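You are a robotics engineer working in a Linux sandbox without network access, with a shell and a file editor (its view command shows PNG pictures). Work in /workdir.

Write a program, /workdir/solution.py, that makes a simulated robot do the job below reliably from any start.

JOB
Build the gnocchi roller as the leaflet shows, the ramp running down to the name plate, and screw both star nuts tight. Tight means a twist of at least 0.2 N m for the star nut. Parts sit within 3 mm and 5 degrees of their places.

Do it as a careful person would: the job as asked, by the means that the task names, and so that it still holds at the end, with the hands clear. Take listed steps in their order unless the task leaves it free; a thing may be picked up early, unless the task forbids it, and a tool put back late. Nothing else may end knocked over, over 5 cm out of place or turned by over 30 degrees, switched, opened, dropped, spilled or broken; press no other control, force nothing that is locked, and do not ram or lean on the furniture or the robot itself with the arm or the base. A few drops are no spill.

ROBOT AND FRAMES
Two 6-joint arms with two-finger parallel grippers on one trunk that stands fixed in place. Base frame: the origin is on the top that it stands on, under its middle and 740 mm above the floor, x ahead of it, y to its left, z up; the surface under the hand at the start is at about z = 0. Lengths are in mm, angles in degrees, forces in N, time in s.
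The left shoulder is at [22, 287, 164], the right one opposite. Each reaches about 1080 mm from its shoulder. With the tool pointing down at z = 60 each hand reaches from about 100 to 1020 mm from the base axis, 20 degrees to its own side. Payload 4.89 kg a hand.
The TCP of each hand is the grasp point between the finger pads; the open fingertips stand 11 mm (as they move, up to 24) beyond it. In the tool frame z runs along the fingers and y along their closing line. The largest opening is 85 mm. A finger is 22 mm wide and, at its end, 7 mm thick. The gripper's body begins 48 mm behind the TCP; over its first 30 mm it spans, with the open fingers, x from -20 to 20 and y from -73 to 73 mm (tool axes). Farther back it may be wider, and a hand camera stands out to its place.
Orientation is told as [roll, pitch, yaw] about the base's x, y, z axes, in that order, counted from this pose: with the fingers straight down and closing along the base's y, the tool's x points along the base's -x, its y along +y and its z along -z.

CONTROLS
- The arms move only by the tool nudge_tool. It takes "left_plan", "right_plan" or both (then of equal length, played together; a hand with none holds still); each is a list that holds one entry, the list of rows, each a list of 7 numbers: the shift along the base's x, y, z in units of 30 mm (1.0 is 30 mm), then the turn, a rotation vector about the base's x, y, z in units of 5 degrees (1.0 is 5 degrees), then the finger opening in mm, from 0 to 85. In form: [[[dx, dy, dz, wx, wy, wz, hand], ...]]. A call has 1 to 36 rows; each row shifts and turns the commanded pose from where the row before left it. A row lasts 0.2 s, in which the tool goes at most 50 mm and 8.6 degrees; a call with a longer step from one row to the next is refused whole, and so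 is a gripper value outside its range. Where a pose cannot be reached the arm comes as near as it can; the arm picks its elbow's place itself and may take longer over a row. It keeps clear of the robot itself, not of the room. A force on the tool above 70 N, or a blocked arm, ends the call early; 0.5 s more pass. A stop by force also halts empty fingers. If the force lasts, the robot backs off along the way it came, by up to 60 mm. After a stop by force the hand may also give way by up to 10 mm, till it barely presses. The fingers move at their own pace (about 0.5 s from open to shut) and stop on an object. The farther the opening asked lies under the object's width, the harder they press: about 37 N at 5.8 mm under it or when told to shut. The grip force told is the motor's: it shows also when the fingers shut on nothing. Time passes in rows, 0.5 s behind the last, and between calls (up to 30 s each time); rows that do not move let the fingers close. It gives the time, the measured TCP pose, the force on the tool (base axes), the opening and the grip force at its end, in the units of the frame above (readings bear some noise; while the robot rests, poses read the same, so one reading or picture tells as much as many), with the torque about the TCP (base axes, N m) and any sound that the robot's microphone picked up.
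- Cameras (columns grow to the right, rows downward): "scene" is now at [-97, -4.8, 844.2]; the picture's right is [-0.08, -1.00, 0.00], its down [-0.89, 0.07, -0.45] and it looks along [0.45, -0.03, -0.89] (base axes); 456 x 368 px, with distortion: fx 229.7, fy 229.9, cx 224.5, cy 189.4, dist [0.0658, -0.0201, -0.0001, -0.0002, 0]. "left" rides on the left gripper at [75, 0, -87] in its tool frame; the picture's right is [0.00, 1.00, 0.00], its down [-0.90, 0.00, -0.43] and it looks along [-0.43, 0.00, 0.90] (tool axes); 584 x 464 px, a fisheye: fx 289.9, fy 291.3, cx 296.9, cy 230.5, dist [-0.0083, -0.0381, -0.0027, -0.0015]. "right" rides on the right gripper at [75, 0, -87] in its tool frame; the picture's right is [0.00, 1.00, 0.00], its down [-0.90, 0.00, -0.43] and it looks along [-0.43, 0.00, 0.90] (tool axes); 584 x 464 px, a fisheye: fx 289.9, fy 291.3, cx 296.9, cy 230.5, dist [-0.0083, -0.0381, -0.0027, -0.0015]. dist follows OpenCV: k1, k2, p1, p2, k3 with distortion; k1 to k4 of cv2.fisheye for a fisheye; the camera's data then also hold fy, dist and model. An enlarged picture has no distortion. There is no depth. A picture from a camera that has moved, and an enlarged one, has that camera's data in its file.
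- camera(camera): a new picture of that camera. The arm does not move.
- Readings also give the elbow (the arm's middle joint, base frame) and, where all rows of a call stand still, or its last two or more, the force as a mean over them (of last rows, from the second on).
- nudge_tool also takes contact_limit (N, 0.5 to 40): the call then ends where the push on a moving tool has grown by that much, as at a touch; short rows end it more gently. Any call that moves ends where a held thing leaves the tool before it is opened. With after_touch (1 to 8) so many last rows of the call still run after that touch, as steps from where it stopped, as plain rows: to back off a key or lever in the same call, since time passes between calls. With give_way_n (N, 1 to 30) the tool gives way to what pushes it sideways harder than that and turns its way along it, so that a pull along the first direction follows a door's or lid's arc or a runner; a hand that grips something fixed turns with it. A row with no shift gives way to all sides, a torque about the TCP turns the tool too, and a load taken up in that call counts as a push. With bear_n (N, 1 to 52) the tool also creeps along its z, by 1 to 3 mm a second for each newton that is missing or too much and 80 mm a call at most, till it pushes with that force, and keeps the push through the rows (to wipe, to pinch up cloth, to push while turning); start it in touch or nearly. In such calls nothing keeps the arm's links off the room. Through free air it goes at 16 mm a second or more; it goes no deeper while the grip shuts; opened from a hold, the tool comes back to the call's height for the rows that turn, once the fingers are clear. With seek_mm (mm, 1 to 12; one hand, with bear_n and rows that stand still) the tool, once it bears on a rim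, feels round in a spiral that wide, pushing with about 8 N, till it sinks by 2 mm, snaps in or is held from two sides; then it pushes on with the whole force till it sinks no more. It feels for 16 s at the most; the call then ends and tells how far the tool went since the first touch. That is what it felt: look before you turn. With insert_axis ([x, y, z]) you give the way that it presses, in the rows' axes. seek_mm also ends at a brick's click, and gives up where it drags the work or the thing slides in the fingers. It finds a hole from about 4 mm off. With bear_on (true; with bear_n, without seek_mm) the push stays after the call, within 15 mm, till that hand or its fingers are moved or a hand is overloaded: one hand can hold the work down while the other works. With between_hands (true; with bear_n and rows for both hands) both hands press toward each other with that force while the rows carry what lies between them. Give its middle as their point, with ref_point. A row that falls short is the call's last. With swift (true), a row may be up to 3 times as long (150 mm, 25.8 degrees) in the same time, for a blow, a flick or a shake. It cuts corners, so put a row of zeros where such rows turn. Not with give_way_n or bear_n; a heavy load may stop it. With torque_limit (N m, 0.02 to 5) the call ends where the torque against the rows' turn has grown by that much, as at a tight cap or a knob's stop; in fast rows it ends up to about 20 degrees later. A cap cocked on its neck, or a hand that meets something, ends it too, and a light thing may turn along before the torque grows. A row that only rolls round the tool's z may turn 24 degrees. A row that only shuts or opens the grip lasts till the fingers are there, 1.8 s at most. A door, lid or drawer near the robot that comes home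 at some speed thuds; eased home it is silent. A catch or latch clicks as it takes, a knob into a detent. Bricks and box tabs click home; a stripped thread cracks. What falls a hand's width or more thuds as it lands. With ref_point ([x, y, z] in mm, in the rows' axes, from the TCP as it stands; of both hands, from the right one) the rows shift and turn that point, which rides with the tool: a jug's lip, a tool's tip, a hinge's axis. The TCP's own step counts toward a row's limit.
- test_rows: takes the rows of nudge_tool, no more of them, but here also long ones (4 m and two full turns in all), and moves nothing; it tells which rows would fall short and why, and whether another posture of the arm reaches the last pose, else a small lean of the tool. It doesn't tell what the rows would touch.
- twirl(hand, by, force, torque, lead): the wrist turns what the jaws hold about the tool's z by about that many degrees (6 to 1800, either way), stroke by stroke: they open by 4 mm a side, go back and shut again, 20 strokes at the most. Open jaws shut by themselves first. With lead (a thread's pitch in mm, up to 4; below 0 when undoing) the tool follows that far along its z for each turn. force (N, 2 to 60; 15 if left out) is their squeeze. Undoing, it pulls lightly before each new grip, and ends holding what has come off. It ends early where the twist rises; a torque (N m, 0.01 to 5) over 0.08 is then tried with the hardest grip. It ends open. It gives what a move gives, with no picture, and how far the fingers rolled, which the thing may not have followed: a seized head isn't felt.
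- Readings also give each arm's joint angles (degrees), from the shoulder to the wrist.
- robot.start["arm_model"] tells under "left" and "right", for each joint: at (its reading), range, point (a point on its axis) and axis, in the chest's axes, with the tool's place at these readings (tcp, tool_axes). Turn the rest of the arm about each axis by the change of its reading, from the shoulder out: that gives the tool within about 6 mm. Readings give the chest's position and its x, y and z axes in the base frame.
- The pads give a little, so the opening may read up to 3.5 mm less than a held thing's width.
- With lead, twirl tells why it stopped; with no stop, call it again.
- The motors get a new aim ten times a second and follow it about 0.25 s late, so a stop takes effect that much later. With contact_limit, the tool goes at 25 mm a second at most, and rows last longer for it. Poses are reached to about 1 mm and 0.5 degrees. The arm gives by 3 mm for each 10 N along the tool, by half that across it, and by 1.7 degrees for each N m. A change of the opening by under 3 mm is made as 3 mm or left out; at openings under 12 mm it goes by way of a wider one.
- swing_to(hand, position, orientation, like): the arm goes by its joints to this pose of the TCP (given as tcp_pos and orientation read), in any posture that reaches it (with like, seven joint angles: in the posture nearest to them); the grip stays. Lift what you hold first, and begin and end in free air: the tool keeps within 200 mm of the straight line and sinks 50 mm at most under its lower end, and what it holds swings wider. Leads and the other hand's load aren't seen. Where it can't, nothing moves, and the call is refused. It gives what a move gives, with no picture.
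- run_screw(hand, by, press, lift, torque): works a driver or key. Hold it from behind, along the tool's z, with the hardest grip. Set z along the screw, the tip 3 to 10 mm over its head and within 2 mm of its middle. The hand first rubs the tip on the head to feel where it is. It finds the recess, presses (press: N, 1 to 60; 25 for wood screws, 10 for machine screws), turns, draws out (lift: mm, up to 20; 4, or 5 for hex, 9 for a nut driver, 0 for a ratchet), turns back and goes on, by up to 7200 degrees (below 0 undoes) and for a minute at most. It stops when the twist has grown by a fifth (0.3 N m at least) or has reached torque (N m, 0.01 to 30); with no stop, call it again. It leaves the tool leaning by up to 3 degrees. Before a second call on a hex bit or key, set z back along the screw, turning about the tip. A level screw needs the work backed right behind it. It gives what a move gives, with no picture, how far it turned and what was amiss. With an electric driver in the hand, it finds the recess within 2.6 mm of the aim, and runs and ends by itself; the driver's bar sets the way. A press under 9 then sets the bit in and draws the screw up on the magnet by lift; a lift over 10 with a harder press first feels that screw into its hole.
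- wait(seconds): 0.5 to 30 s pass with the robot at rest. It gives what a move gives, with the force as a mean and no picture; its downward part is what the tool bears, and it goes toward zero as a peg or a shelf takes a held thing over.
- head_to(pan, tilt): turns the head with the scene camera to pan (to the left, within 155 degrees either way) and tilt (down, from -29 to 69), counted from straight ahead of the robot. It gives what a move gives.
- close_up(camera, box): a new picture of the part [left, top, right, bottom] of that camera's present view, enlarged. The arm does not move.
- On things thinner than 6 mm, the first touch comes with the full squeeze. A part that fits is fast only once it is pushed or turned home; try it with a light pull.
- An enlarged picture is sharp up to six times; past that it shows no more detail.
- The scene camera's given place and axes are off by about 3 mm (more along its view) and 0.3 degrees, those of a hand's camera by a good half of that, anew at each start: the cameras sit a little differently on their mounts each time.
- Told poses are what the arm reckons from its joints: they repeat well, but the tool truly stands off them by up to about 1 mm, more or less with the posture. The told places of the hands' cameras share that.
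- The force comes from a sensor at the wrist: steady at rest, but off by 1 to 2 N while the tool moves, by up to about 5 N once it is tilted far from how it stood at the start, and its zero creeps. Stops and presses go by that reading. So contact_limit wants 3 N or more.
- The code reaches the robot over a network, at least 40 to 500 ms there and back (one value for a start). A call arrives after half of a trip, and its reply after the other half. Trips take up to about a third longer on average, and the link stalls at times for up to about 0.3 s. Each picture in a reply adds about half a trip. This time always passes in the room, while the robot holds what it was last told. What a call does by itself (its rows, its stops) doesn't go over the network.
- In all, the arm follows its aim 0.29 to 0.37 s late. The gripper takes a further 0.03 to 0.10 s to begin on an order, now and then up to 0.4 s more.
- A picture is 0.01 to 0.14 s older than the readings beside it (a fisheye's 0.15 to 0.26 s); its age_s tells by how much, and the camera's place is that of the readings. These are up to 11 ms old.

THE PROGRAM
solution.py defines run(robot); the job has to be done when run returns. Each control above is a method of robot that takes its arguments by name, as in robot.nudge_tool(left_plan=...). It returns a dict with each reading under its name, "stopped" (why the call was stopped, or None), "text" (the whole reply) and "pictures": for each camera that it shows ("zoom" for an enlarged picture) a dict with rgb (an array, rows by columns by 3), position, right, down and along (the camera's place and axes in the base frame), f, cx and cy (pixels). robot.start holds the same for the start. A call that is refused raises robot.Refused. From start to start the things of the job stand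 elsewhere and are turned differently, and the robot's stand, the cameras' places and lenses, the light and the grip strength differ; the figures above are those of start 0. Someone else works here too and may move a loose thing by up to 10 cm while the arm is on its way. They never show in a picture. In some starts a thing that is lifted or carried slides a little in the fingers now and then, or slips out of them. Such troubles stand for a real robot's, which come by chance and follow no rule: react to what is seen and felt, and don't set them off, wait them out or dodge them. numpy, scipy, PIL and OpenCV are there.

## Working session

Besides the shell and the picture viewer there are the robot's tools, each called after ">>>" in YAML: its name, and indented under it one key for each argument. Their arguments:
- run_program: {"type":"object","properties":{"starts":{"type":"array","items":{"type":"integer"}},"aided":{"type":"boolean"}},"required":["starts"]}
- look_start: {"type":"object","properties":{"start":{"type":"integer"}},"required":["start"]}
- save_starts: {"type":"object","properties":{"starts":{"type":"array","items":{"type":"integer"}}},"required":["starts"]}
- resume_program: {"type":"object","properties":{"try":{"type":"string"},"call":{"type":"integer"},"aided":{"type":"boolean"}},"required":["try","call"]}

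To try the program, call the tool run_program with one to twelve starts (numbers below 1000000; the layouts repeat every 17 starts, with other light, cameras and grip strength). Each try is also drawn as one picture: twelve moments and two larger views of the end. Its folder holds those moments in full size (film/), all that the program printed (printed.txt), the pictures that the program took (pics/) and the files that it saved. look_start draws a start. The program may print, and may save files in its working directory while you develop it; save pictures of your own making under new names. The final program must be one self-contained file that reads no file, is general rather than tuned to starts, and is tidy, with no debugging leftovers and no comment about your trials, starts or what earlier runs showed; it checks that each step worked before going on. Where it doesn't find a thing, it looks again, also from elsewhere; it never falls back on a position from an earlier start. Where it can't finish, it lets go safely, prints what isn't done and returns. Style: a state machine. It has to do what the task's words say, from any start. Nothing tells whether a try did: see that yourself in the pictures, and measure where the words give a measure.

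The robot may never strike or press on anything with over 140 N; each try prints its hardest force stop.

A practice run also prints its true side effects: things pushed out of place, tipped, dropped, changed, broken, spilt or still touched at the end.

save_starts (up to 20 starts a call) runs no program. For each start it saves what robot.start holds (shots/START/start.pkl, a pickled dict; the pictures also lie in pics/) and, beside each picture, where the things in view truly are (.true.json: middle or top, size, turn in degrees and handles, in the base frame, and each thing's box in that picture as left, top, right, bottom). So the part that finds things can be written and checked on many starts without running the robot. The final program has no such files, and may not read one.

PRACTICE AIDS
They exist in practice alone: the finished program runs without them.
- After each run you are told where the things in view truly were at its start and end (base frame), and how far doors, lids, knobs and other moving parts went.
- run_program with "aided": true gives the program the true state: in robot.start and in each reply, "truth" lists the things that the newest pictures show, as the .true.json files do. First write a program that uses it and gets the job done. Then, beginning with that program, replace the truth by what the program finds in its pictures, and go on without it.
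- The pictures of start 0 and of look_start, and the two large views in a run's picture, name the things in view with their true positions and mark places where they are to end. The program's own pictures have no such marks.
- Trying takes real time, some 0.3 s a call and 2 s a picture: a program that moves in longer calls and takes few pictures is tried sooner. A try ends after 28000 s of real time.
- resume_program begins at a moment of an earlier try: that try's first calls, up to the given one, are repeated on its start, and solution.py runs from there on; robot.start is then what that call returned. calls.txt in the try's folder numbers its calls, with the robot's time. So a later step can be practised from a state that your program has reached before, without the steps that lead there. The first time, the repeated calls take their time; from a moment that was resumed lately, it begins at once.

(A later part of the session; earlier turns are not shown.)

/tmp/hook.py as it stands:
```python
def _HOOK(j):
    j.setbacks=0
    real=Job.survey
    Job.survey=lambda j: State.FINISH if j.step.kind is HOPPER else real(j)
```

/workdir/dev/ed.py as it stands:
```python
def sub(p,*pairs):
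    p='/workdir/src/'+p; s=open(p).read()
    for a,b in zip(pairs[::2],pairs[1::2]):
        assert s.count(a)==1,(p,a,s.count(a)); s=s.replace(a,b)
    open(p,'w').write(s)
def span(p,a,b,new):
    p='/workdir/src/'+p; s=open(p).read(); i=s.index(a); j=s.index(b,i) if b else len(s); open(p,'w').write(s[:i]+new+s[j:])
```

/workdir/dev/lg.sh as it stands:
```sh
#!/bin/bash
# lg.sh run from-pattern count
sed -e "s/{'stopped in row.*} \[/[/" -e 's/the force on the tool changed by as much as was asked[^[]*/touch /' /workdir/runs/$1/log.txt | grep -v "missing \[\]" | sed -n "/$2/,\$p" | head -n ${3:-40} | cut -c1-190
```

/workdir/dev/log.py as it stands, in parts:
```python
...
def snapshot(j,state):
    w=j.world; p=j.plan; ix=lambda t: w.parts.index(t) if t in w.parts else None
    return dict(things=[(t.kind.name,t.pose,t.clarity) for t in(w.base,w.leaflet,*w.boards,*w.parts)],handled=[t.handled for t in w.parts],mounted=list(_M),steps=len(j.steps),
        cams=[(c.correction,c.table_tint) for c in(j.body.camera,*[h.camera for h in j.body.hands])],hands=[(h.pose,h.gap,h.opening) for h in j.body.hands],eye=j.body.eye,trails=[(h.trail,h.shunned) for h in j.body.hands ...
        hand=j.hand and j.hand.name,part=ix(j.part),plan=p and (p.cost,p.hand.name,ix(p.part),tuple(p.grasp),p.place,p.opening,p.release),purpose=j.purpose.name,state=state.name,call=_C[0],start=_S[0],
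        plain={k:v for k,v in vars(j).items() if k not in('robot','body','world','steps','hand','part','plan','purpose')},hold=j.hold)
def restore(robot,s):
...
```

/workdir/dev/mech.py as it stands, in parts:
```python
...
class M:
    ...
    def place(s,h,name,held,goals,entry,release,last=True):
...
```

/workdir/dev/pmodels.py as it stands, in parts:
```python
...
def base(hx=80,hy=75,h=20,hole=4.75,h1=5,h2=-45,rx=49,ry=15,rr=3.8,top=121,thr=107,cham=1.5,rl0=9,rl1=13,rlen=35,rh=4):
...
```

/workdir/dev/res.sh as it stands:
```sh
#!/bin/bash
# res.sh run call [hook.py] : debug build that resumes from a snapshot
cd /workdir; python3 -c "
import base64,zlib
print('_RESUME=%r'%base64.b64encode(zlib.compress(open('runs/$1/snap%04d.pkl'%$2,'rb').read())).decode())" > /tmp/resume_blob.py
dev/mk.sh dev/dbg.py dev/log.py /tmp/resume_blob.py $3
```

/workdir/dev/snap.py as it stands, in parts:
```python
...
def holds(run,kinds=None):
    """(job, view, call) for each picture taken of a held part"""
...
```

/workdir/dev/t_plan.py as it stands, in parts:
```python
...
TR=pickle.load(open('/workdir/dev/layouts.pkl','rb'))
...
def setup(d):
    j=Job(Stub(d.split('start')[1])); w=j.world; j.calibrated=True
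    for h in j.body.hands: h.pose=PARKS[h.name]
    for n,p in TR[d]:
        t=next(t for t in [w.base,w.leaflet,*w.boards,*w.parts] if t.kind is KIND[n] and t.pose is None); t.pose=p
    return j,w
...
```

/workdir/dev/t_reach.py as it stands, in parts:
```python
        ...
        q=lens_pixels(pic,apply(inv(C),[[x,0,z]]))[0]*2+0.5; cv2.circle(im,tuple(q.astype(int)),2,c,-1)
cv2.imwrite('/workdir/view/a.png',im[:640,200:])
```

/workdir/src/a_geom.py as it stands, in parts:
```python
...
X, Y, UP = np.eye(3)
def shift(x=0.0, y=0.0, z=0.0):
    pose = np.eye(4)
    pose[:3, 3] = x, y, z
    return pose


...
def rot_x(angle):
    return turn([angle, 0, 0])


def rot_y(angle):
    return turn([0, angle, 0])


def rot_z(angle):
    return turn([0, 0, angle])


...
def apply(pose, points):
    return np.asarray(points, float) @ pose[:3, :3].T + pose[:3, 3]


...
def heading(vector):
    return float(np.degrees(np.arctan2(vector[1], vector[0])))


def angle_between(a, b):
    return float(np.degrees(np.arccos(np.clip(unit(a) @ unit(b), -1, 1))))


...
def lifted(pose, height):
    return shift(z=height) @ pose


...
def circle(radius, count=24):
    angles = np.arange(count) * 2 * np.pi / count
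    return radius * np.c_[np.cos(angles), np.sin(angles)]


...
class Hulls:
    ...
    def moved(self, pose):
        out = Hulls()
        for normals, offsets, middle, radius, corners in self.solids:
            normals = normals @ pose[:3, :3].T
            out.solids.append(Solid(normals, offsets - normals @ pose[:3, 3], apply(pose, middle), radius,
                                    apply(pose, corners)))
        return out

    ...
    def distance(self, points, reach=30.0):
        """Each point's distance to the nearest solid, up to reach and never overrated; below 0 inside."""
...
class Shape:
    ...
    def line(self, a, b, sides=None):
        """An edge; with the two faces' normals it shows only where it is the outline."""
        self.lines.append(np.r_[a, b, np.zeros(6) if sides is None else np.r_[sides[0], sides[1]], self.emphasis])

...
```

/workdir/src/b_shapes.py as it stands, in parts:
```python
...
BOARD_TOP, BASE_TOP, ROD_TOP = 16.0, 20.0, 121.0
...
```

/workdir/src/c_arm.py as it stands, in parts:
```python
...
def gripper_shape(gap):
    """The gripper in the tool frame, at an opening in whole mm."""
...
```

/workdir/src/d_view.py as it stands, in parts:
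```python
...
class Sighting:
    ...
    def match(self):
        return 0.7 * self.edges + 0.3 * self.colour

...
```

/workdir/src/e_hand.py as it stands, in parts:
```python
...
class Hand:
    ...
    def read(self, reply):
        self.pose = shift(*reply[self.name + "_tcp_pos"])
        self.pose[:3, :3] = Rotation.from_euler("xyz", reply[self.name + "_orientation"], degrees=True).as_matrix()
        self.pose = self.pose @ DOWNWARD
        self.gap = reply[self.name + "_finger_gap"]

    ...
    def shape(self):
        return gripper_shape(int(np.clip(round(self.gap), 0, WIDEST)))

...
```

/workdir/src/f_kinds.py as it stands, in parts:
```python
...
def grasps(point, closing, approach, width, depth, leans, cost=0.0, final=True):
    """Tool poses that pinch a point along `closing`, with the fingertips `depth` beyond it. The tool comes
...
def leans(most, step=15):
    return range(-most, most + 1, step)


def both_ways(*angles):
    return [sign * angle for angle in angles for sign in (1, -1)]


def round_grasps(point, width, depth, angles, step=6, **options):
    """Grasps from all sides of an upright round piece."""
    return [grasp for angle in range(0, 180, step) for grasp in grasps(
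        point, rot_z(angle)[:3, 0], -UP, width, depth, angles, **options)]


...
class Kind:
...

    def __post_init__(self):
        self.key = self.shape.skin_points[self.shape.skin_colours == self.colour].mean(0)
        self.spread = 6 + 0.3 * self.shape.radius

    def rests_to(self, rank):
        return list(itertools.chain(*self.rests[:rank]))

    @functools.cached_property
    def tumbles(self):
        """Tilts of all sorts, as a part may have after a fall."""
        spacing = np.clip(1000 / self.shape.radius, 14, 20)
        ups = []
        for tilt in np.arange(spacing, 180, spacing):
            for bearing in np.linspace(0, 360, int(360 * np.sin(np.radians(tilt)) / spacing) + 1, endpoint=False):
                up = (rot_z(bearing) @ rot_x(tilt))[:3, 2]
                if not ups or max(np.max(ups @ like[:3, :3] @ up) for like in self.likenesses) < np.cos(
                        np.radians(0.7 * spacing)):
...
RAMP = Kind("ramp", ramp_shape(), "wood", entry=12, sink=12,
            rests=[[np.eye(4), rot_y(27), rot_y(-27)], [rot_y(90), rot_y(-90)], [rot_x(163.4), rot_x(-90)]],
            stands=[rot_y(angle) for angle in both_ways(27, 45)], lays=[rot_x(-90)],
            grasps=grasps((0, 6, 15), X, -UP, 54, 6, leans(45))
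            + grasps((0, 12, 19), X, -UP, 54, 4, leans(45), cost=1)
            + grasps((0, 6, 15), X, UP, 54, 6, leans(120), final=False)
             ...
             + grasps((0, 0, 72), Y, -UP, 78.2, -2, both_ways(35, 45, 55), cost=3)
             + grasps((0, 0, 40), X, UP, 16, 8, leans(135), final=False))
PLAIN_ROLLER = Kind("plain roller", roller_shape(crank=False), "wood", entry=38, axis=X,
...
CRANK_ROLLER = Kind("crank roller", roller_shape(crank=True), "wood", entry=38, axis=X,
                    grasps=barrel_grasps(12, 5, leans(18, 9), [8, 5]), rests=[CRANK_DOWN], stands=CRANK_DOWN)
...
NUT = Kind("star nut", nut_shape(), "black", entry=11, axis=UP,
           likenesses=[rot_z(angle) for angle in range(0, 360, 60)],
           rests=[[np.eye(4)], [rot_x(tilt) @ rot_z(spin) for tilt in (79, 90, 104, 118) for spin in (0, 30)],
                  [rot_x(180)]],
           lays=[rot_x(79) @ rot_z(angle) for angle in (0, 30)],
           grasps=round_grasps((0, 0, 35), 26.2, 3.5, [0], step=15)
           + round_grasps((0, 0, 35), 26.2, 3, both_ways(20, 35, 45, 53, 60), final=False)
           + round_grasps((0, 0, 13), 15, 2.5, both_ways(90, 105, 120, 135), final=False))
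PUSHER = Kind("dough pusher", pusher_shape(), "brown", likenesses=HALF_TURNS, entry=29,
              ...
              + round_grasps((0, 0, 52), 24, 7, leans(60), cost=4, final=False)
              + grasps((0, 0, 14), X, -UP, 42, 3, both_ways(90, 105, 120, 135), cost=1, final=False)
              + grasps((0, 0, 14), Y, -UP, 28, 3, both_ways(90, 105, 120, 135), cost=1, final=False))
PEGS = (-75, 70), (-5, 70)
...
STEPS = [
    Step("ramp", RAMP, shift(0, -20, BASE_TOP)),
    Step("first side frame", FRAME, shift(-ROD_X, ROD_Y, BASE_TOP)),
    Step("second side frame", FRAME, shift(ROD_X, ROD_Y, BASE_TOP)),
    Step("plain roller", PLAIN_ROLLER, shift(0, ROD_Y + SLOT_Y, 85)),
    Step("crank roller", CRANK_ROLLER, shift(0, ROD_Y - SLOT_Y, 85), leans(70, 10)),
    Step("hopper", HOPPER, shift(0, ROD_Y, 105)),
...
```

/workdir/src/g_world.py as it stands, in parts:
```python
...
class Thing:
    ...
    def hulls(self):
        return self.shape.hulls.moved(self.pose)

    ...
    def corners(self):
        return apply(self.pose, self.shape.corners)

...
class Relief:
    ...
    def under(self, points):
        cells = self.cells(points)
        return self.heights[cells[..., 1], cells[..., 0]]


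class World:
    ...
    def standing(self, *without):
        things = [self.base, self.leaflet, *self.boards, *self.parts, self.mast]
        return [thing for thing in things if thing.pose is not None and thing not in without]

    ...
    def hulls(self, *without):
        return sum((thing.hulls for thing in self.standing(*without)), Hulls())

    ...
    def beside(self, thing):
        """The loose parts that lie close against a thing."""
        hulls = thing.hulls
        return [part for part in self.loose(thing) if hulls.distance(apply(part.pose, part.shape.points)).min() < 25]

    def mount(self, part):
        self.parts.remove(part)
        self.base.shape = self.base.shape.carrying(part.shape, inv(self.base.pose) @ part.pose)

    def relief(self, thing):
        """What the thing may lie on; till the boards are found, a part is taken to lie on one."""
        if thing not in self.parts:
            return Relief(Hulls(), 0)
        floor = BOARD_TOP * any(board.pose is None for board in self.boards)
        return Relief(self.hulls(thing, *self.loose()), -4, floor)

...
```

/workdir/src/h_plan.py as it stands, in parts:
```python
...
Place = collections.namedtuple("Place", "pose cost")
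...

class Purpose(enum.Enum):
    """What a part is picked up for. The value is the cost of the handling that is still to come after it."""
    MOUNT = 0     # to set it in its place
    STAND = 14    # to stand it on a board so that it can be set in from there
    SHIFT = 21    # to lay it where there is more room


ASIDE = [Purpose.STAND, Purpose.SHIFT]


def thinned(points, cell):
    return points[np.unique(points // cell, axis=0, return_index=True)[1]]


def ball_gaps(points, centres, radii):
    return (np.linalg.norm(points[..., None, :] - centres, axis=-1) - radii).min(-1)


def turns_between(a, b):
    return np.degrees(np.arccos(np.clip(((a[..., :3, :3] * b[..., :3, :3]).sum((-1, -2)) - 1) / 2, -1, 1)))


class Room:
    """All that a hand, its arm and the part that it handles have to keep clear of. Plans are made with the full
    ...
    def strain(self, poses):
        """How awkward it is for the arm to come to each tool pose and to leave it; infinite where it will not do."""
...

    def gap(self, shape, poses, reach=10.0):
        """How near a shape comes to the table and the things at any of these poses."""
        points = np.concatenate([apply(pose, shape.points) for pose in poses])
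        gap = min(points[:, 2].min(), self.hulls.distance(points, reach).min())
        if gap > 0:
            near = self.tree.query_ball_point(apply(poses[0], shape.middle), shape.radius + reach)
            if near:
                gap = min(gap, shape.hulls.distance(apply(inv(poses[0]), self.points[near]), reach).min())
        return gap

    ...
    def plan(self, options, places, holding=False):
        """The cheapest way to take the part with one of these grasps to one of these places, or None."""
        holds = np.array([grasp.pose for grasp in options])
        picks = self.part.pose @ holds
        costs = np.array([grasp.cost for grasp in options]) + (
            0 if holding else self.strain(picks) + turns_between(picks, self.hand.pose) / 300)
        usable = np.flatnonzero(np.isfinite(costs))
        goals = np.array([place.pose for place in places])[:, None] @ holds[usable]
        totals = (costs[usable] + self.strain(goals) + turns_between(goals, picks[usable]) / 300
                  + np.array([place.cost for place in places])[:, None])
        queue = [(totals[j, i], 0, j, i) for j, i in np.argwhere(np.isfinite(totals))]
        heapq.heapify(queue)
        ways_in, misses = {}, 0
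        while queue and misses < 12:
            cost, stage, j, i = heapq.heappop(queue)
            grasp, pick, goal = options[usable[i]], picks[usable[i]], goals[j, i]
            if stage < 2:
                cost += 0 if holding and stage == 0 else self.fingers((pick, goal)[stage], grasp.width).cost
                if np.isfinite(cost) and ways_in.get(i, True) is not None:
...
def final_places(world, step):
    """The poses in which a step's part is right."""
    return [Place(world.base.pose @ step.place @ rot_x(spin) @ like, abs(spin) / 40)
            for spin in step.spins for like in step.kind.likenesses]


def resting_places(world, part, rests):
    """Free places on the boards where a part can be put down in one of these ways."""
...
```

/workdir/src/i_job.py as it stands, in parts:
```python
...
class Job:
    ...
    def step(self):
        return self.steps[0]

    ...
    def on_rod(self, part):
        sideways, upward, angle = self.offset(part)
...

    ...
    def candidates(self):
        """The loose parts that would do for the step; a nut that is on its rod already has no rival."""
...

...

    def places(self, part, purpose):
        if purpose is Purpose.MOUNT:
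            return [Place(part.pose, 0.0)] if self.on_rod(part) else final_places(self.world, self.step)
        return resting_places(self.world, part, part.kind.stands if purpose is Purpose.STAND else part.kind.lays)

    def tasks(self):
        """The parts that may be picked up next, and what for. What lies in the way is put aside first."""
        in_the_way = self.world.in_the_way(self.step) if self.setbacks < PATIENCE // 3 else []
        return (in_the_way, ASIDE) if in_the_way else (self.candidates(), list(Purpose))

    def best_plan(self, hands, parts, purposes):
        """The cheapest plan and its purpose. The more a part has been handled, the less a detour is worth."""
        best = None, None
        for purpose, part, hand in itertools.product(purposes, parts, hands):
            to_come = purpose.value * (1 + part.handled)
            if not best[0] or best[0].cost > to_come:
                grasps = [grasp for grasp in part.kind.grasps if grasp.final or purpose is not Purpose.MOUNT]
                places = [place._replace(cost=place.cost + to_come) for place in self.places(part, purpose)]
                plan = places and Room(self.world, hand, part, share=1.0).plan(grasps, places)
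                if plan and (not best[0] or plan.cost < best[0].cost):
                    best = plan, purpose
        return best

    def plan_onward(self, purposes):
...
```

```bash
cd /workdir && sed -i "s/if k not in('robot','body','world','steps','hand','part','plan','purpose')}/if k not in('robot','body','world','steps','hand','part','plan','purpose','start')}/" dev/log.py && dev/res.sh 015_start61 219 /tmp/hook.py
cat > dev/t_fall.py <<'E'
# planner on parts that have come to rest at random: t_fall.py seed count [kinds]
_a=__import__('sys').argv[:]; __name__='x'
exec(open('/workdir/dev/t_plan.py').read())
def ps(p): return '%s tilt%.0f yaw%.0f'%(p[:3,3].round(),angle_between(p[:3,2],UP),heading(p[:2,0]))
def scene(seed,only=None):
    rng=np.random.default_rng(seed); d=sorted(TR)[rng.integers(len(TR))]; j,w=setup(d)
    n=rng.choice([i for i,s in enumerate(STEPS) if not only or s.kind.name[:3] in only])
    for _ in range(n):
        c=j.candidates()[0]; c.pose=w.base.pose@j.step.place@rot_x(50*(c.kind is CRANK_ROLLER)); w.mount(c); j.steps.pop(0)
    part=j.candidates()[0]
    for other in j.candidates()[1:]: w.parts.remove(other) if rng.random()<2 else 0
    a,b=part.middle,apply(w.base.pose,j.step.place[:3,3]); H=w.hulls(part); rel=w.relief(part); rests=part.kind.rests_to(3)
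    if part.kind is NUT: rests=[np.eye(4),rot_x(79),rot_x(79)@rot_z(30),rot_x(79)@rot_z(15),rot_x(180)]
    k=rng.integers(len(rests))
    for _ in range(2000):
        xy=a+rng.random()*(b-a)+rng.normal(0,45,3); pose=rot_z(rng.random()*360)@rests[k]
        pose=shift(*(xy-apply(pose,part.shape.middle))*[1,1,0])@pose; P=apply(pose,part.shape.points); lo=P[:,2].min()
        feet=P[P[:,2]<lo+3]; g=rel.under(feet)
        if np.ptp(g)>0.1 or g[0]>21: continue
        pose=lifted(pose,g[0]-lo); P=apply(pose,part.shape.points)
        if H.distance(P[P[:,2]>g[0]+3]).min()>0.5 and (part.shape.hulls.moved(pose).distance(np.concatenate([apply(t.pose,t.shape.points) for t in w.standing(part)])).min()>-0.5): break
    else: return None
    part.pose=pose; part.handled=1
    return j,w,part,d,k,g[0]
if __name__=='x' and len(_a)>2 and 't_fall' in _a[0]:
  for seed in range(int(_a[1]),int(_a[1])+int(_a[2])):
    s=scene(seed,_a[3:])
    if not s: continue
    j,w,part,d,k,g=s; line=[]; t0=time.time(); start=ps(part.pose); ok=False
    for tries in range(5):
        p,pu=j.best_plan(j.body.hands,*j.tasks())
        if not p: p,pu=j.best_plan(j.body.hands,w.beside(part),ASIDE)
        if not p: break
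        line.append('%s%s%.0f'%('' if p.part is part else '*',pu.name[:2],p.cost-pu.value*(1+p.part.handled))); p.part.pose=p.place; p.part.handled+=1
        if pu is Purpose.MOUNT: ok=True; break
    print('ok  ' if ok else 'FAIL',seed,d[-7:],part.kind.name[:6],'rest',k,'on %.0f'%g,start,*line,'%.0fs'%(time.time()-t0),flush=True)
E
export OMP_NUM_THREADS=1 OPENBLAS_NUM_THREADS=1; (timeout 1500 python3 dev/t_fall.py 0 200 > /tmp/fall0.txt 2>&1 &); sleep 45; cat /tmp/fall0.txt
```

```text
2398 solution.py
ok   0 _start7 hopper rest 1 on 0 [ 426. -104.   28.] tilt108 yaw1 ST17 MO1 1s
FAIL 1 _start2 crank  rest 1 on 16 [510. 215.  34.] tilt78 yaw143 ST6 ST5 ST5 ST5 ST5 20s
ok   2 _start7 side f rest 0 on 0 [327. -91.   0.] tilt0 yaw-42 MO2 0s
ok   3 _start7 ramp rest 1 on 16 [ 381. -182.   28.] tilt27 yaw-92 ST14 MO10 1s
ok   4 _start5 dough  rest 5 on 0 [537.  78.  60.] tilt180 yaw-167 SH9 MO7 1s
ok   5 _start5 star n rest 0 on 17 [493. 264.  17.] tilt0 yaw147 MO1 1s
```

>>> resume_program:
  try: "015_start61"
  call: 219

```text
start 61: the program ran to its end; ended at 542 s after 99 calls; force stops 0; side effects: none; picture: runs/018_start61/film.png
truly, at the start (base frame, mm): gnocchi roller base middle [342.0, -11.0, 61.0], turned 136.0 degrees; ridged ramp middle [474.0, -205.0, 28.0], turned -45.0 degrees; side frame middle [569.0, -314.0, 59.0], turned 135.0 degrees; side frame middle [520.0, -265.0, 59.0], turned 135.0 degrees; plain roller middle [199.0, 82.0, 34.0], turned -132.0 degrees; crank roller middle [154.0, 169.0, 30.0], turned -132.0 degrees; hopper middle [675.0, -158.0, 33.0], turned 121.0 degrees; dough pusher middle [326.0, 165.0, 46.0], turned 154.0 degrees; star nut middle [576.0, -66.0, 28.0], turned -57.0 degrees; star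 nut middle [176.0, 272.0, 37.0], turned 138.0 degrees; gnocchi roller leaflet middle [199.0, -272.0, 133.0], turned 130.0 degrees; side frame board middle [566.0, -212.0, 19.0], turned 135.0 degrees
truly, at the end (base frame, mm): gnocchi roller base middle [342.0, -11.0, 61.0], turned 136.0 degrees; ridged ramp middle [356.0, 3.0, 32.0], turned 136.0 degrees; side frame middle [297.0, 12.0, 63.0], turned 136.0 degrees; side frame middle [367.0, -56.0, 63.0], turned 136.0 degrees; plain roller middle [318.0, -35.0, 85.0], turned -44.0 degrees; crank roller middle [329.0, 12.0, 68.0], turned 136.0 degrees; hopper middle [675.0, -158.0, 33.0], turned 121.0 degrees; dough pusher middle [326.0, 165.0, 46.0], turned 154.0 degrees; star nut middle [579.0, -64.0, 27.0], turned -6.0 degrees; star nut middle [176.0, 272.0, 37.0], turned 138.0 degrees
The plain roller is in place.
The crank roller is in place.
The gnocchi roller is built.
```

```bash
cd /workdir && dev/lg.sh 018_start61 "CHOOSE" 45; sleep 420; wc -l /tmp/fall0.txt; grep FAIL /tmp/fall0.txt
```

```text
CHOOSE t=374 cpu=6 wall=11:27:14 call~227 plain roller
  plan STAND left c38.9 w 78 open 85.0 85.0 lean 0>0 from [169.0 109.9 33.2] tilt0 yaw44 to [565.9 -211.6 33.8] tilt0 yaw60
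APPROACH t=374 cpu=10 wall=11:27:24 call~231 plain roller
   see d002 plain roller d [-0.1 -0.0 -0.1 0.1 0.7 -0.2] m0.84 e0.84 c0.82 s0.96
   see d003 plain roller d [0.1 0.2 0.2 0.0 -0.0 -0.0] m0.83 e0.86 c0.77 s0.95
GRASP t=391 cpu=11 wall=11:27:36 call~236 plain roller
  gap 78.1
CARRY t=405 cpu=11 wall=11:27:51 call~243 plain roller
SET_DOWN t=414 cpu=11 wall=11:28:07 call~245 plain roller
   hold d004 [0.2 0.3 -0.5 -0.2 1.0 -0.2] m0.83 e0.90 c0.69 s0.69 gap 78.1
   hold d005 [0.4 -0.2 -0.3 0.2 -0.5 0.1] m0.81 e0.86 c0.68 s0.70 gap 78.1
    ! nudge_tool row 12 (left hand): touch  [566.1 -212.0 53.2] F [-0.1 0.1 1.0] T [-0.02, -0.04, 0.02] gap 78.1
    feel short by [-0.6 0.2 6.6]
RELEASE t=423 cpu=12 wall=11:28:27 call~251 plain roller
VERIFY t=428 cpu=12 wall=11:28:38 call~253 plain roller
   see d006 plain roller d [0.9 -0.4 -0.6 -0.3 -0.9 0.2] m0.87 e0.90 c0.81 s0.99
CHOOSE t=428 cpu=12 wall=11:28:40 call~254 plain roller
  plan MOUNT left c0.8 w 35.4 open 53 53 lean 1>0 from [566.2 -212.0 33.8] tilt1 yaw60 to [319.2 -34.8 85.3] tilt0 yaw136
APPROACH t=428 cpu=13 wall=11:28:42 call~256 plain roller
   see d007 plain roller d [-0.2 0.2 -0.3 0.4 -0.4 0.1] m0.89 e0.88 c0.90 s1.00
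   see d008 plain roller d [-0.0 -0.2 0.4 -0.3 -0.4 -0.0] m0.86 e0.85 c0.88 s1.00
GRASP t=437 cpu=14 wall=11:28:56 call~261 plain roller
  gap 35.2
CARRY t=450 cpu=14 wall=11:29:13 call~268 plain roller
INSERT t=457 cpu=14 wall=11:29:26 call~270 plain roller
   hold d009 [0.2 -0.3 -0.5 -0.1 -0.3 0.1] m0.77 e0.77 c0.77 s0.65 gap 35.2
   base d010 [-0.2 0.5 0.0 0.0 0.0 0.0] m0.90 s0.53 to go [-0.3 -0.2 -80.9 -0.3 0.1 -0.1]
   hold d011 [0.3 0.3 -0.2 -0.1 -0.4 -0.0] m0.80 e0.82 c0.76 s0.65 gap 35.2
   base d012 [0.2 -0.1 -0.0 0.0 0.0 -0.0] m0.91 s0.57 to go [-0.3 -0.1 -48.0 0.4 0.4 -0.2]
RELEASE t=472 cpu=15 wall=11:29:58 call~278 plain roller
VERIFY t=477 cpu=15 wall=11:30:09 call~280 plain roller
   seated d013 True off [1.3 0.7 0.5] m0.85 s0.71 base [-0.4 -0.2 0.1 -0.0 -0.0 -0.0]
SURVEY t=477 cpu=15 wall=11:30:10 call~281 crank roller
CHOOSE t=483 cpu=19 wall=11:30:27 call~291 crank roller
  plan MOUNT left c4.8 w 35.4 open 53 53 lean 4>55 from [183.4 176.8 34.0] tilt79 yaw-133 to [345.0 -8.5 85.4] tilt20 yaw136
APPROACH t=483 cpu=22 wall=11:30:38 call~295 crank roller
   see d015 crank roller d [-0.0 0.3 -1.1 0.6 0.1 0.1] m0.83 e0.78 c0.94 s1.00
   see d016 crank roller d [0.2 -0.0 0.1 0.7 0.5 0.0] m0.81 e0.77 c0.92 s1.00
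GRASP t=499 cpu=23 wall=11:30:52 call~300 crank roller
  gap 35.2
CARRY t=508 cpu=23 wall=11:31:03 call~304 crank roller
INSERT t=516 cpu=23 wall=11:31:19 call~306 crank roller
   hold d017 [0.3 0.0 -1.8 0.2 0.3 -0.0] m0.80 e0.87 c0.63 s0.76 gap 35.2
   base d018 [0.5 -0.6 -0.7 -0.2 -0.1 0.0] m0.78 s0.79 to go [0.2 0.0 -99.3 0.6 -0.2 0.0]
   hold d019 [-0.4 -0.1 0.3 0.0 0.1 0.0] m0.79 e0.85 c0.64 s0.75 gap 35.2
200 /tmp/fall0.txt
FAIL 1 _start2 crank  rest 1 on 16 [510. 215.  34.] tilt78 yaw143 ST6 ST5 ST5 ST5 ST5 20s
FAIL 6 start16 crank  rest 1 on 16 [425. 289.  34.] tilt78 yaw-8 ST5 ST5 ST5 ST5 ST5 29s
FAIL 9 start16 star n rest 4 on 16 [498. 251.  58.] tilt180 yaw-50 2s
FAIL 13 _start8 star n rest 4 on 0 [419. 150.  42.] tilt180 yaw-139 2s
FAIL 24 start15 side f rest 3 on 16 [ 394. -187.  101.] tilt180 yaw158 SH10 SH6 SH6 SH6 SH6 4s
FAIL 26 _start7 crank  rest 1 on 16 [546. 295.  34.] tilt78 yaw123 ST3 ST3 ST3 ST3 ST3 37s
FAIL 27 _start0 star n rest 4 on 0 [ 442. -100.   42.] tilt180 yaw-50 3s
FAIL 28 _start4 star n rest 1 on 0 [453. 174.   7.] tilt79 yaw-45 6s
FAIL 29 _start9 ramp rest 4 on 0 [410. -56.  27.] tilt90 yaw116 1s
FAIL 32 _start8 side f rest 1 on 16 [ 471. -186.   24.] tilt90 yaw-49 *ST7 *ST6 *ST6 *ST6 *ST6 4s
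FAIL 43 _start2 hopper rest 1 on 16 [ 170. -100.   44.] tilt108 yaw-39 SH9 SH6 SH6 SH6 SH6 3s
FAIL 45 _start8 hopper rest 2 on 16 [ 409. -276.   50.] tilt180 yaw63 SH7 SH5 SH5 SH5 SH5 4s
FAIL 54 start13 side f rest 1 on 17 [ 603. -230.   25.] tilt90 yaw-120 *SH7 3s
FAIL 57 _start0 star n rest 4 on 0 [499. -62.  42.] tilt180 yaw-99 3s
FAIL 60 start10 side f rest 1 on 0 [ 448. -153.    8.] tilt90 yaw155 1s
FAIL 63 start16 hopper rest 2 on 16 [ 477. -196.   50.] tilt180 yaw132 SH7 SH5 SH5 SH5 SH5 4s
FAIL 65 start10 ramp rest 4 on 0 [462. 100.  27.] tilt90 yaw-55 ST9 ST9 ST9 ST9 ST9 5s
FAIL 68 _start2 crank  rest 1 on 16 [461. 247.  34.] tilt78 yaw-1 ST5 ST5 ST5 ST5 ST5 27s
FAIL 71 _start9 side f rest 1 on 16 [ 513. -112.   24.] tilt90 yaw-98 *ST5 *ST4 *ST4 *ST4 *ST4 6s
FAIL 73 _start7 crank  rest 1 on 16 [515. 306.  34.] tilt78 yaw143 ST3 ST3 ST3 ST3 ST3 38s
FAIL 75 _start4 side f rest 3 on 0 [428. -93.  85.] tilt180 yaw8 SH9 SH5 SH4 SH4 SH4 4s
FAIL 85 _start5 ramp rest 6 on 0 [389. -95.  55.] tilt90 yaw83 SH5 SH5 SH5 SH5 SH5 4s
FAIL 94 _start0 side f rest 3 on 16 [ 479. -253.  101.] tilt180 yaw-162 SH9 SH5 SH4 SH4 SH4 4s
FAIL 99 _start9 crank  rest 1 on 16 [163. 168.  34.] tilt78 yaw163 ST10 ST9 ST9 ST9 ST9 31s
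FAIL 105 start13 hopper rest 2 on 17 [ 619. -173.   51.] tilt180 yaw-42 SH11 SH9 SH9 SH9 SH9 3s
FAIL 107 _start1 hopper rest 2 on 16 [ 491. -222.   50.] tilt180 yaw88 SH6 SH5 SH5 SH5 SH5 3s
FAIL 112 start10 side f rest 2 on 16 [ 481. -214.   61.] tilt95 yaw94 SH4 SH4 SH4 SH4 SH4 4s
FAIL 113 start13 ramp rest 5 on 0 [ 464. -101.   23.] tilt163 yaw145 1s
FAIL 121 start13 hopper rest 1 on 17 [ 600. -152.   45.] tilt108 yaw117 SH9 SH9 SH9 SH9 SH9 2s
FAIL 123 _start0 star n rest 4 on 0 [487. -86.  42.] tilt180 yaw-98 2s
FAIL 124 _start8 star n rest 4 on 0 [395. 166.  42.] tilt180 yaw57 2s
FAIL 135 _start2 crank  rest 1 on 16 [513. 212.  34.] tilt78 yaw59 ST5 ST5 ST5 ST5 ST5 20s
FAIL 138 _start4 hopper rest 2 on 16 [ 458. -254.   50.] tilt180 yaw95 SH7 SH5 SH5 SH5 SH5 4s
FAIL 142 _start0 ramp rest 3 on 16 [ 501. -167.   43.] tilt90 yaw-69 ST8 ST10 ST10 ST10 ST10 4s
FAIL 146 _start8 star n rest 2 on 0 [350. 180.   8.] tilt79 yaw47 8s
FAIL 149 start13 ramp rest 5 on 0 [507. -72.  23.] tilt163 yaw133 1s
FAIL 150 _start2 ramp rest 4 on 0 [ 349. -105.   27.] tilt90 yaw11 ST10 ST12 ST12 ST12 ST12 4s
FAIL 151 _start5 crank  rest 1 on 17 [491. 361.  35.] tilt78 yaw-129 *ST3 ST3 ST3 ST3 ST3 31s
FAIL 157 _start0 side f rest 3 on 16 [ 524. -191.  101.] tilt180 yaw10 SH9 SH5 SH4 SH4 SH4 4s
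FAIL 161 _start9 crank  rest 1 on 16 [119. 132.  34.] tilt78 yaw19 ST9 ST9 ST9 ST9 ST9 38s
FAIL 162 _start2 ramp rest 6 on 0 [251.   7.  55.] tilt90 yaw87 SH8 SH8 SH8 SH8 SH8 5s
FAIL 165 _start3 crank  rest 1 on 16 [449. 282.  34.] tilt78 yaw-21 ST5 ST5 ST5 ST5 ST5 37s
FAIL 169 _start8 crank  rest 1 on 16 [424. 255.  34.] tilt78 yaw18 *SH5 ST3 ST3 ST3 ST3 32s
FAIL 173 _start7 ramp rest 5 on 0 [424. -98.  23.] tilt163 yaw-100 1s
FAIL 180 start11 hopper rest 1 on 0 [ 626. -168.   28.] tilt108 yaw-71 *ST6 2s
FAIL 181 _start5 star n rest 4 on 17 [388. 225.  59.] tilt180 yaw-84 2s
FAIL 183 _start9 dough  rest 5 on 0 [193.  48.  60.] tilt180 yaw124 1s
FAIL 188 start16 ramp rest 6 on 16 [ 407. -195.   71.] tilt90 yaw64 SH6 SH6 SH6 SH6 SH6 5s
FAIL 189 start15 crank  rest 1 on 16 [359. 292.  34.] tilt78 yaw24 *ST3 ST6 ST6 ST6 ST6 38s
FAIL 193 _start4 crank  rest 1 on 16 [398. 266.  34.] tilt78 yaw-34 ST3 ST2 ST2 ST2 ST2 39s
FAIL 197 _start9 dough  rest 5 on 0 [195. -41.  60.] tilt180 yaw62 1s
FAIL 198 start16 star n rest 4 on 16 [451. 352.  58.] tilt180 yaw165 1s
```

```bash
cd /workdir && cat > dev/fallsum.py <<'E'
import sys,re,collections
c=collections.defaultdict(lambda:[0,0,0,[]])
for f in sys.argv[1:]:
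  for l in open(f):
    m=re.match(r'(\S+) +(\d+) (\S+) (.{4}).* rest (\d+) .*yaw-?\d+(.*) \d+s',l)
    if not m: print(l.strip()); continue
    e=c[m[4],m[5]]; e[0]+=1
    if m[1]=='FAIL': e[1]+=1; e[3].append(m[2])
    else: e[2]+=len(m[6].split())
for k in sorted(c): e=c[k]; print(k,'%d/%d fail'%(e[1],e[0]),'moves %.1f'%(e[2]/max(1,e[0]-e[1])),*e[3])
E
python3 dev/fallsum.py /tmp/fall0.txt
```

```text
('cran', '0') 0/9 fail moves 1.3
('cran', '1') 13/13 fail moves 0.0 1 6 26 68 73 99 135 151 161 165 169 189 193
('doug', '0') 0/5 fail moves 1.0
('doug', '1') 0/3 fail moves 1.7
('doug', '2') 0/5 fail moves 1.0
('doug', '3') 0/7 fail moves 2.1
('doug', '4') 0/3 fail moves 2.3
('doug', '5') 2/6 fail moves 2.2 183 197
('hopp', '0') 0/8 fail moves 1.0
('hopp', '1') 3/7 fail moves 2.2 43 121 180
('hopp', '2') 5/11 fail moves 3.0 45 63 105 107 138
('plai', '0') 0/16 fail moves 1.1
('ramp', '0') 0/3 fail moves 1.0
('ramp', '1') 0/2 fail moves 1.5
('ramp', '2') 0/1 fail moves 1.0
('ramp', '3') 1/1 fail moves 0.0 142
('ramp', '4') 3/6 fail moves 2.0 29 65 150
('ramp', '5') 3/3 fail moves 0.0 113 149 173
('ramp', '6') 3/3 fail moves 0.0 85 162 188
('side', '0') 0/11 fail moves 1.0
('side', '1') 4/7 fail moves 1.0 32 54 60 71
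('side', '2') 1/9 fail moves 1.6 112
('side', '3') 4/10 fail moves 2.0 24 75 94 157
('star', '0') 0/9 fail moves 1.1
('star', '1') 1/15 fail moves 2.4 28
('star', '2') 1/8 fail moves 2.3 146
('star', '3') 0/7 fail moves 2.3
('star', '4') 8/12 fail moves 3.0 9 13 27 57 123 124 181 198
```

```bash
cd /workdir && export OMP_NUM_THREADS=1 OPENBLAS_NUM_THREADS=1 && rm -rf /tmp/src_015 && cp -r src /tmp/src_015 && python3 - <<'E'
exec(open('/workdir/dev/ed.py').read())
span('h_plan.py','class Purpose(enum.Enum):','def thinned(','''class Purpose(enum.IntEnum):
    """What a part is picked up for. The value tells how often it has to be taken anew after that, at most."""
    MOUNT = 0    # to set it in its place
    STAND = 1    # to stand it on a board so that it can be set in from there
    LAY = 2      # to lay it where it can be stood up
    MOVE = 3     # to move it where it can be laid down


ASIDE = list(Purpose)[1:]


''')
sub('h_plan.py','''    def gap(self, shape, poses, reach=10.0):''','''    def handling(self, places, options):
        """For each place and each grasp: how awkward it is to put the part there, or to take it from there."""
        poses = np.array([place.pose for place in places])[:, None] @ np.array([grasp.pose for grasp in options])
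        clear = np.transpose([(poses[:, i, 2, :3] @ gripper_shape(round(grasp.width)).corners.T).min(1)
                              for i, grasp in enumerate(options)]) + poses[..., 2, 3] > BOARD_TOP
        costs = np.full(clear.shape, np.inf)
        costs[clear] = self.strain(poses[clear])
        return costs + [[place.cost] for place in places]

    def prospects(self, options, places, goals):
        """For each place: the least cost of taking the part on from there to one of these goals."""
        costs = self.handling(goals, options).min(0) + [grasp.cost for grasp in options]
        usable = np.r_[costs.argmin(), np.flatnonzero(np.isfinite(costs))]
        return (self.handling(places, [options[i] for i in usable]) + costs[usable]).min(1)

    def gap(self, shape, poses, reach=10.0):''',
'''        usable = np.flatnonzero(np.isfinite(costs))
        goals = np.array([place.pose for place in places])[:, None] @ holds[usable]
        totals = (costs[usable] + self.strain(goals) + turns_between(goals, picks[usable]) / 300
                  + np.array([place.cost for place in places])[:, None])
''','''        usable = np.r_[costs.argmin(), np.flatnonzero(np.isfinite(costs))]
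        goals = np.array([place.pose for place in places])[:, None] @ holds[usable]
        totals = (costs[usable] + self.handling(places, [options[i] for i in usable])
                  + turns_between(goals, picks[usable]) / 300)
''','''        usable = np.r_[costs.argmin(), np.flatnonzero(np.isfinite(costs))]
        return (self''','''        usable = finite(costs)
        return (self''','''        usable = np.r_[costs.argmin(), np.flatnonzero(np.isfinite(costs))]
        goals''','''        usable = finite(costs)
        goals''','''def ball_gaps(''','''def finite(costs):
    """The indices of the finite costs; if there are none, of the first one."""
    return np.flatnonzero(np.isfinite(costs)) if np.isfinite(costs).any() else [0]


def ball_gaps(''','''    return [Place(world.base.pose @ step.place @ rot_x(spin) @ like, abs(spin) / 40)''','''    return [Place(world.base.pose @ step.place @ rot_x(spin) @ like, abs(spin) / 40)''')
span('i_job.py','    def places(self, part, purpose):','    def tasks(self):','''    def places(self, part, purpose):
        """Where a part may go for a purpose. A resting place costs the more, the harder it is to go on from there."""
        if purpose is Purpose.MOUNT:
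            step = next(step for step in self.steps if step.kind is part.kind)
            return [Place(part.pose, 0.0)] if self.on_rod(part) else final_places(self.world, step)
        places = resting_places(self.world, part, part.kind.ways_down(purpose))
        after = Purpose(purpose - 1)
        goals = places and self.places(part, after)
        if not goals:
            return places
        costs = [Room(self.world, hand, part, share=1.0).prospects(part.kind.grasps_for(after), places, goals)
                 for hand in self.body.hands]
        return [Place(place.pose, min(cost, place.cost + 12 * purpose)) for place, cost in zip(places, np.min(costs, 0))]

''')
sub('i_job.py','''            to_come = purpose.value * (1 + part.handled)
''','''            to_come = bool(purpose) * (9 + 3 * purpose) * (1 + part.handled)
''','''                grasps = [grasp for grasp in part.kind.grasps if grasp.final or purpose is not Purpose.MOUNT]
                places = [place._replace(cost=place.cost + to_come) for place in self.places(part, purpose)]
                plan = places and Room(self.world, hand, part, share=1.0).plan(grasps, places)
                if plan and (not best[0] or plan.cost < best[0].cost):
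                    best = plan, purpose
''','''                places = [place._replace(cost=place.cost + to_come) for place in self.places(part, purpose)]
                for room in (Room(self.world, hand, part, share=1.0) for hand in hands):
                    plan = places and room.plan(part.kind.grasps_for(purpose), places)
                    if plan and (not best[0] or plan.cost < best[0].cost):
                        best = plan, purpose
''','for purpose, part, hand in itertools.product(purposes, parts, hands):','for purpose, part in itertools.product(purposes, parts):')
sub('f_kinds.py','''    @functools.cached_property
    def tumbles''','''    def ways_down(self, regrips):
        """The ways to put it down after which it has to be taken anew so often."""
        return (self.stands, self.lays, self.rests[-1] * bool(self.lays))[regrips - 1]

    def grasps_for(self, regrips):
        return [grasp for grasp in self.grasps if grasp.final or regrips]

    @functools.cached_property
    def tumbles''','leans(70, 10)),','range(-170, 181, 10)),',
'''             + grasps((0, 0, 40), X, UP, 16, 8, leans(135), final=False))''','''             + grasps((0, 0, 72), Y, -UP, 78.2, 3, both_ways(75, 90, 105), cost=1, final=False)
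             + grasps((0, 0, 40), X, UP, 16, 8, leans(135), final=False))''',
'''round_grasps((0, 0, 13), 15, 2.5, both_ways(90, 105, 120, 135), final=False))''','''round_grasps((0, 0, 13), 15, 2.5, both_ways(90, 105, 120, 135) + [180], final=False))''',
'''grasps((0, 0, 14), X, -UP, 42, 3, both_ways(90, 105, 120, 135), cost=1''','''grasps((0, 0, 14), X, UP, 42, 3, leans(90), cost=1''',
'''grasps((0, 0, 14), Y, -UP, 28, 3, both_ways(90, 105, 120, 135), cost=1''','''grasps((0, 0, 14), Y, UP, 28, 3, leans(90), cost=1''')
E
sed -i 's/Purpose.SHIFT/Purpose.LAY/; s/p.cost-pu.value\*(1+p.part.handled)/p.cost-bool(pu)*(9+3*pu)*(1+p.part.handled)/' dev/t_plan.py dev/t_fall.py
python3 - <<'E'
s=open('/workdir/dev/t_fall.py').read()
s=s.replace("p.part.pose=p.place; p.part.handled+=1\n","p.part.pose=p.place; p.part.handled+=1\n        if p.part.kind is RAMP and 40<angle_between(p.place[:3,2],UP)<50:\n            q=min((p.place@rot_y(a) for a in(18,-18)),key=lambda q:angle_between(q[:3,2],UP)); p.part.pose=lifted(q,BOARD_TOP-apply(q,RAMP.shape.points)[:,2].min())\n")
s=s.replace("for seed in range(int(_a[1]),int(_a[1])+int(_a[2])):","for seed in (eval(_a[1]) if ',' in _a[1] else range(int(_a[1]),int(_a[1])+int(_a[2]))):").replace("pu.name[:2]","pu.name[:3]")
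open('/workdir/dev/t_fall.py','w').write(s)
E
F=$(grep FAIL /tmp/fall0.txt | awk '{print $2}'); A=$(echo "$F" | sed -n '1~2p' | tr '\n' ','); B=$(echo "$F" | sed -n '2~2p' | tr '\n' ',')
timeout 560 python3 dev/t_fall.py $A 0 > /tmp/fa.txt 2>&1 & timeout 560 python3 dev/t_fall.py $B 0 > /tmp/fb.txt 2>&1; wait; cat /tmp/fa.txt /tmp/fb.txt | sort -k4,4 -k6,7 | cut -c1-130
```

```text
ok   1 _start2 crank  rest 1 on 16 [510. 215.  34.] tilt78 yaw143 MOU8 6s
ok   135 _start2 crank  rest 1 on 16 [513. 212.  34.] tilt78 yaw59 MOU7 4s
ok   151 _start5 crank  rest 1 on 17 [491. 361.  35.] tilt78 yaw-129 *STA3 MOU10 7s
ok   161 _start9 crank  rest 1 on 16 [119. 132.  34.] tilt78 yaw19 MOU8 4s
ok   165 _start3 crank  rest 1 on 16 [449. 282.  34.] tilt78 yaw-21 MOU10 4s
ok   169 _start8 crank  rest 1 on 16 [424. 255.  34.] tilt78 yaw18 *LAY10 MOU7 26s
ok   189 start15 crank  rest 1 on 16 [359. 292.  34.] tilt78 yaw24 *STA3 MOU7 8s
ok   193 _start4 crank  rest 1 on 16 [398. 266.  34.] tilt78 yaw-34 MOU8 4s
ok   26 _start7 crank  rest 1 on 16 [546. 295.  34.] tilt78 yaw123 MOU8 4s
ok   6 start16 crank  rest 1 on 16 [425. 289.  34.] tilt78 yaw-8 MOU8 4s
ok   68 _start2 crank  rest 1 on 16 [461. 247.  34.] tilt78 yaw-1 MOU7 3s
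ok   73 _start7 crank  rest 1 on 16 [515. 306.  34.] tilt78 yaw143 MOU8 4s
ok   99 _start9 crank  rest 1 on 16 [163. 168.  34.] tilt78 yaw163 MOU7 3s
ok   183 _start9 dough  rest 5 on 0 [193.  48.  60.] tilt180 yaw124 MOV16 LAY12 MOU6 65s
ok   197 _start9 dough  rest 5 on 0 [195. -41.  60.] tilt180 yaw62 MOV16 LAY12 MOU7 65s
FAIL 180 start11 hopper rest 1 on 0 [ 626. -168.   28.] tilt108 yaw-71 *STA6 15s
ok   121 start13 hopper rest 1 on 17 [ 600. -152.   45.] tilt108 yaw117 LAY22 STA15 MOU0 3s
ok   43 _start2 hopper rest 1 on 16 [ 170. -100.   44.] tilt108 yaw-39 LAY22 STA13 MOU1 5s
FAIL 45 _start8 hopper rest 2 on 16 [ 409. -276.   50.] tilt180 yaw63 LAY18 LAY16 LAY16 LAY16 LAY16 11s
ok   105 start13 hopper rest 2 on 17 [ 619. -173.   51.] tilt180 yaw-42 LAY24 STA14 MOU0 3s
ok   107 _start1 hopper rest 2 on 16 [ 491. -222.   50.] tilt180 yaw88 LAY16 STA10 MOU0 3s
ok   138 _start4 hopper rest 2 on 16 [ 458. -254.   50.] tilt180 yaw95 LAY18 STA11 MOU1 4s
ok   63 start16 hopper rest 2 on 16 [ 477. -196.   50.] tilt180 yaw132 LAY17 STA11 MOU0 3s
ok   142 _start0 ramp rest 3 on 16 [ 501. -167.   43.] tilt90 yaw-69 STA12 MOU2 1s
FAIL 150 _start2 ramp rest 4 on 0 [ 349. -105.   27.] tilt90 yaw11 STA13 STA17 STA17 STA17 STA17 6s
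FAIL 29 _start9 ramp rest 4 on 0 [410. -56.  27.] tilt90 yaw116 1s
ok   65 start10 ramp rest 4 on 0 [462. 100.  27.] tilt90 yaw-55 STA12 MOU2 2s
FAIL 113 start13 ramp rest 5 on 0 [ 464. -101.   23.] tilt163 yaw145 1s
FAIL 149 start13 ramp rest 5 on 0 [507. -72.  23.] tilt163 yaw133 1s
FAIL 173 _start7 ramp rest 5 on 0 [424. -98.  23.] tilt163 yaw-100 MOV46 MOV45 MOV45 MOV45 MOV45 13s
ok   162 _start2 ramp rest 6 on 0 [251.   7.  55.] tilt90 yaw87 LAY22 MOU6 2s
ok   188 start16 ramp rest 6 on 16 [ 407. -195.   71.] tilt90 yaw64 LAY18 MOU6 2s
ok   85 _start5 ramp rest 6 on 0 [389. -95.  55.] tilt90 yaw83 LAY18 MOU9 2s
FAIL 32 _start8 side f rest 1 on 16 [ 471. -186.   24.] tilt90 yaw-49 *STA7 *STA6 *STA6 *STA6 *STA6 39s
FAIL 54 start13 side f rest 1 on 17 [ 603. -230.   25.] tilt90 yaw-120 *LAY13 28s
FAIL 60 start10 side f rest 1 on 0 [ 448. -153.    8.] tilt90 yaw155 6s
FAIL 71 _start9 side f rest 1 on 16 [ 513. -112.   24.] tilt90 yaw-98 *STA5 *STA4 *STA4 *STA4 *STA4 13s
ok   112 start10 side f rest 2 on 16 [ 481. -214.   61.] tilt95 yaw94 LAY12 STA10 MOU3 4s
FAIL 157 _start0 side f rest 3 on 16 [ 524. -191.  101.] tilt180 yaw10 LAY19 LAY14 LAY14 LAY14 LAY14 10s
FAIL 94 _start0 side f rest 3 on 16 [ 479. -253.  101.] tilt180 yaw-162 LAY19 LAY14 LAY14 LAY14 LAY14 9s
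ok   24 start15 side f rest 3 on 16 [ 394. -187.  101.] tilt180 yaw158 LAY20 MOU8 3s
ok   75 _start4 side f rest 3 on 0 [428. -93.  85.] tilt180 yaw8 LAY21 MOU9 2s
FAIL 28 _start4 star n rest 1 on 0 [453. 174.   7.] tilt79 yaw-45 21s
FAIL 146 _start8 star n rest 2 on 0 [350. 180.   8.] tilt79 yaw47 23s
FAIL 198 start16 star n rest 4 on 16 [451. 352.  58.] tilt180 yaw165 MOV31 LAY21 LAY7 LAY7 LAY7 72s
ok   123 _start0 star n rest 4 on 0 [487. -86.  42.] tilt180 yaw-98 MOV12 LAY14 STA5 MOU0 40s
ok   124 _start8 star n rest 4 on 0 [395. 166.  42.] tilt180 yaw57 MOV15 MOV14 LAY15 STA6 MOU0 59s
ok   13 _start8 star n rest 4 on 0 [419. 150.  42.] tilt180 yaw-139 MOV18 LAY15 STA6 MOU0 55s
ok   181 _start5 star n rest 4 on 17 [388. 225.  59.] tilt180 yaw-84 MOV14 LAY15 STA5 MOU1 45s
ok   27 _start0 star n rest 4 on 0 [ 442. -100.   42.] tilt180 yaw-50 MOV15 LAY14 STA5 MOU0 45s
ok   57 _start0 star n rest 4 on 0 [499. -62.  42.] tilt180 yaw-99 MOV12 LAY14 STA5 MOU0 45s
ok   9 start16 star n rest 4 on 16 [498. 251.  58.] tilt180 yaw-50 MOV14 MOV12 LAY15 STA5 MOU0 70s
```

```bash
cd /workdir && export OMP_NUM_THREADS=1 && rm -f view/a.png && cat > dev/v_fall.py <<'E'
import sys; seeds=[int(a) for a in sys.argv[1:] if a.isdigit()]; only=[a for a in sys.argv[1:] if not a.isdigit()]; sys.argv=['v']
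exec(open('/workdir/dev/t_fall.py').read())
ims=[]
for seed in seeds:
    j,w,part,d,k,g=scene(seed,only); im=np.full((500,500,3),255,np.uint8); c=part.middle
    for t in w.standing():
        P=apply(t.pose,t.shape.edge_points)
        for p in P[np.argsort(P[:,2])]:
            cv2.circle(im,(int(250-(p[1]-c[1])*1.6),int(250-(p[0]-c[0])*1.6)),1,(0,0,255) if t is part else (int(min(255,p[2]*2)),int(max(0,200-p[2]*4)),0),-1)
    cv2.putText(im,'%d %s'%(seed,ps(part.pose)),(5,15),0,0.5,(0,0,0),1); ims.append(im)
ims+=[ims[0]*0]*(-len(ims)%4); cv2.imwrite('/workdir/view/a.png',np.vstack([np.hstack(ims[i:i+4]) for i in range(0,len(ims),4)]))
E
python3 dev/v_fall.py 32 54 60 71 28 146 29 180
```

```text
(no output)
```

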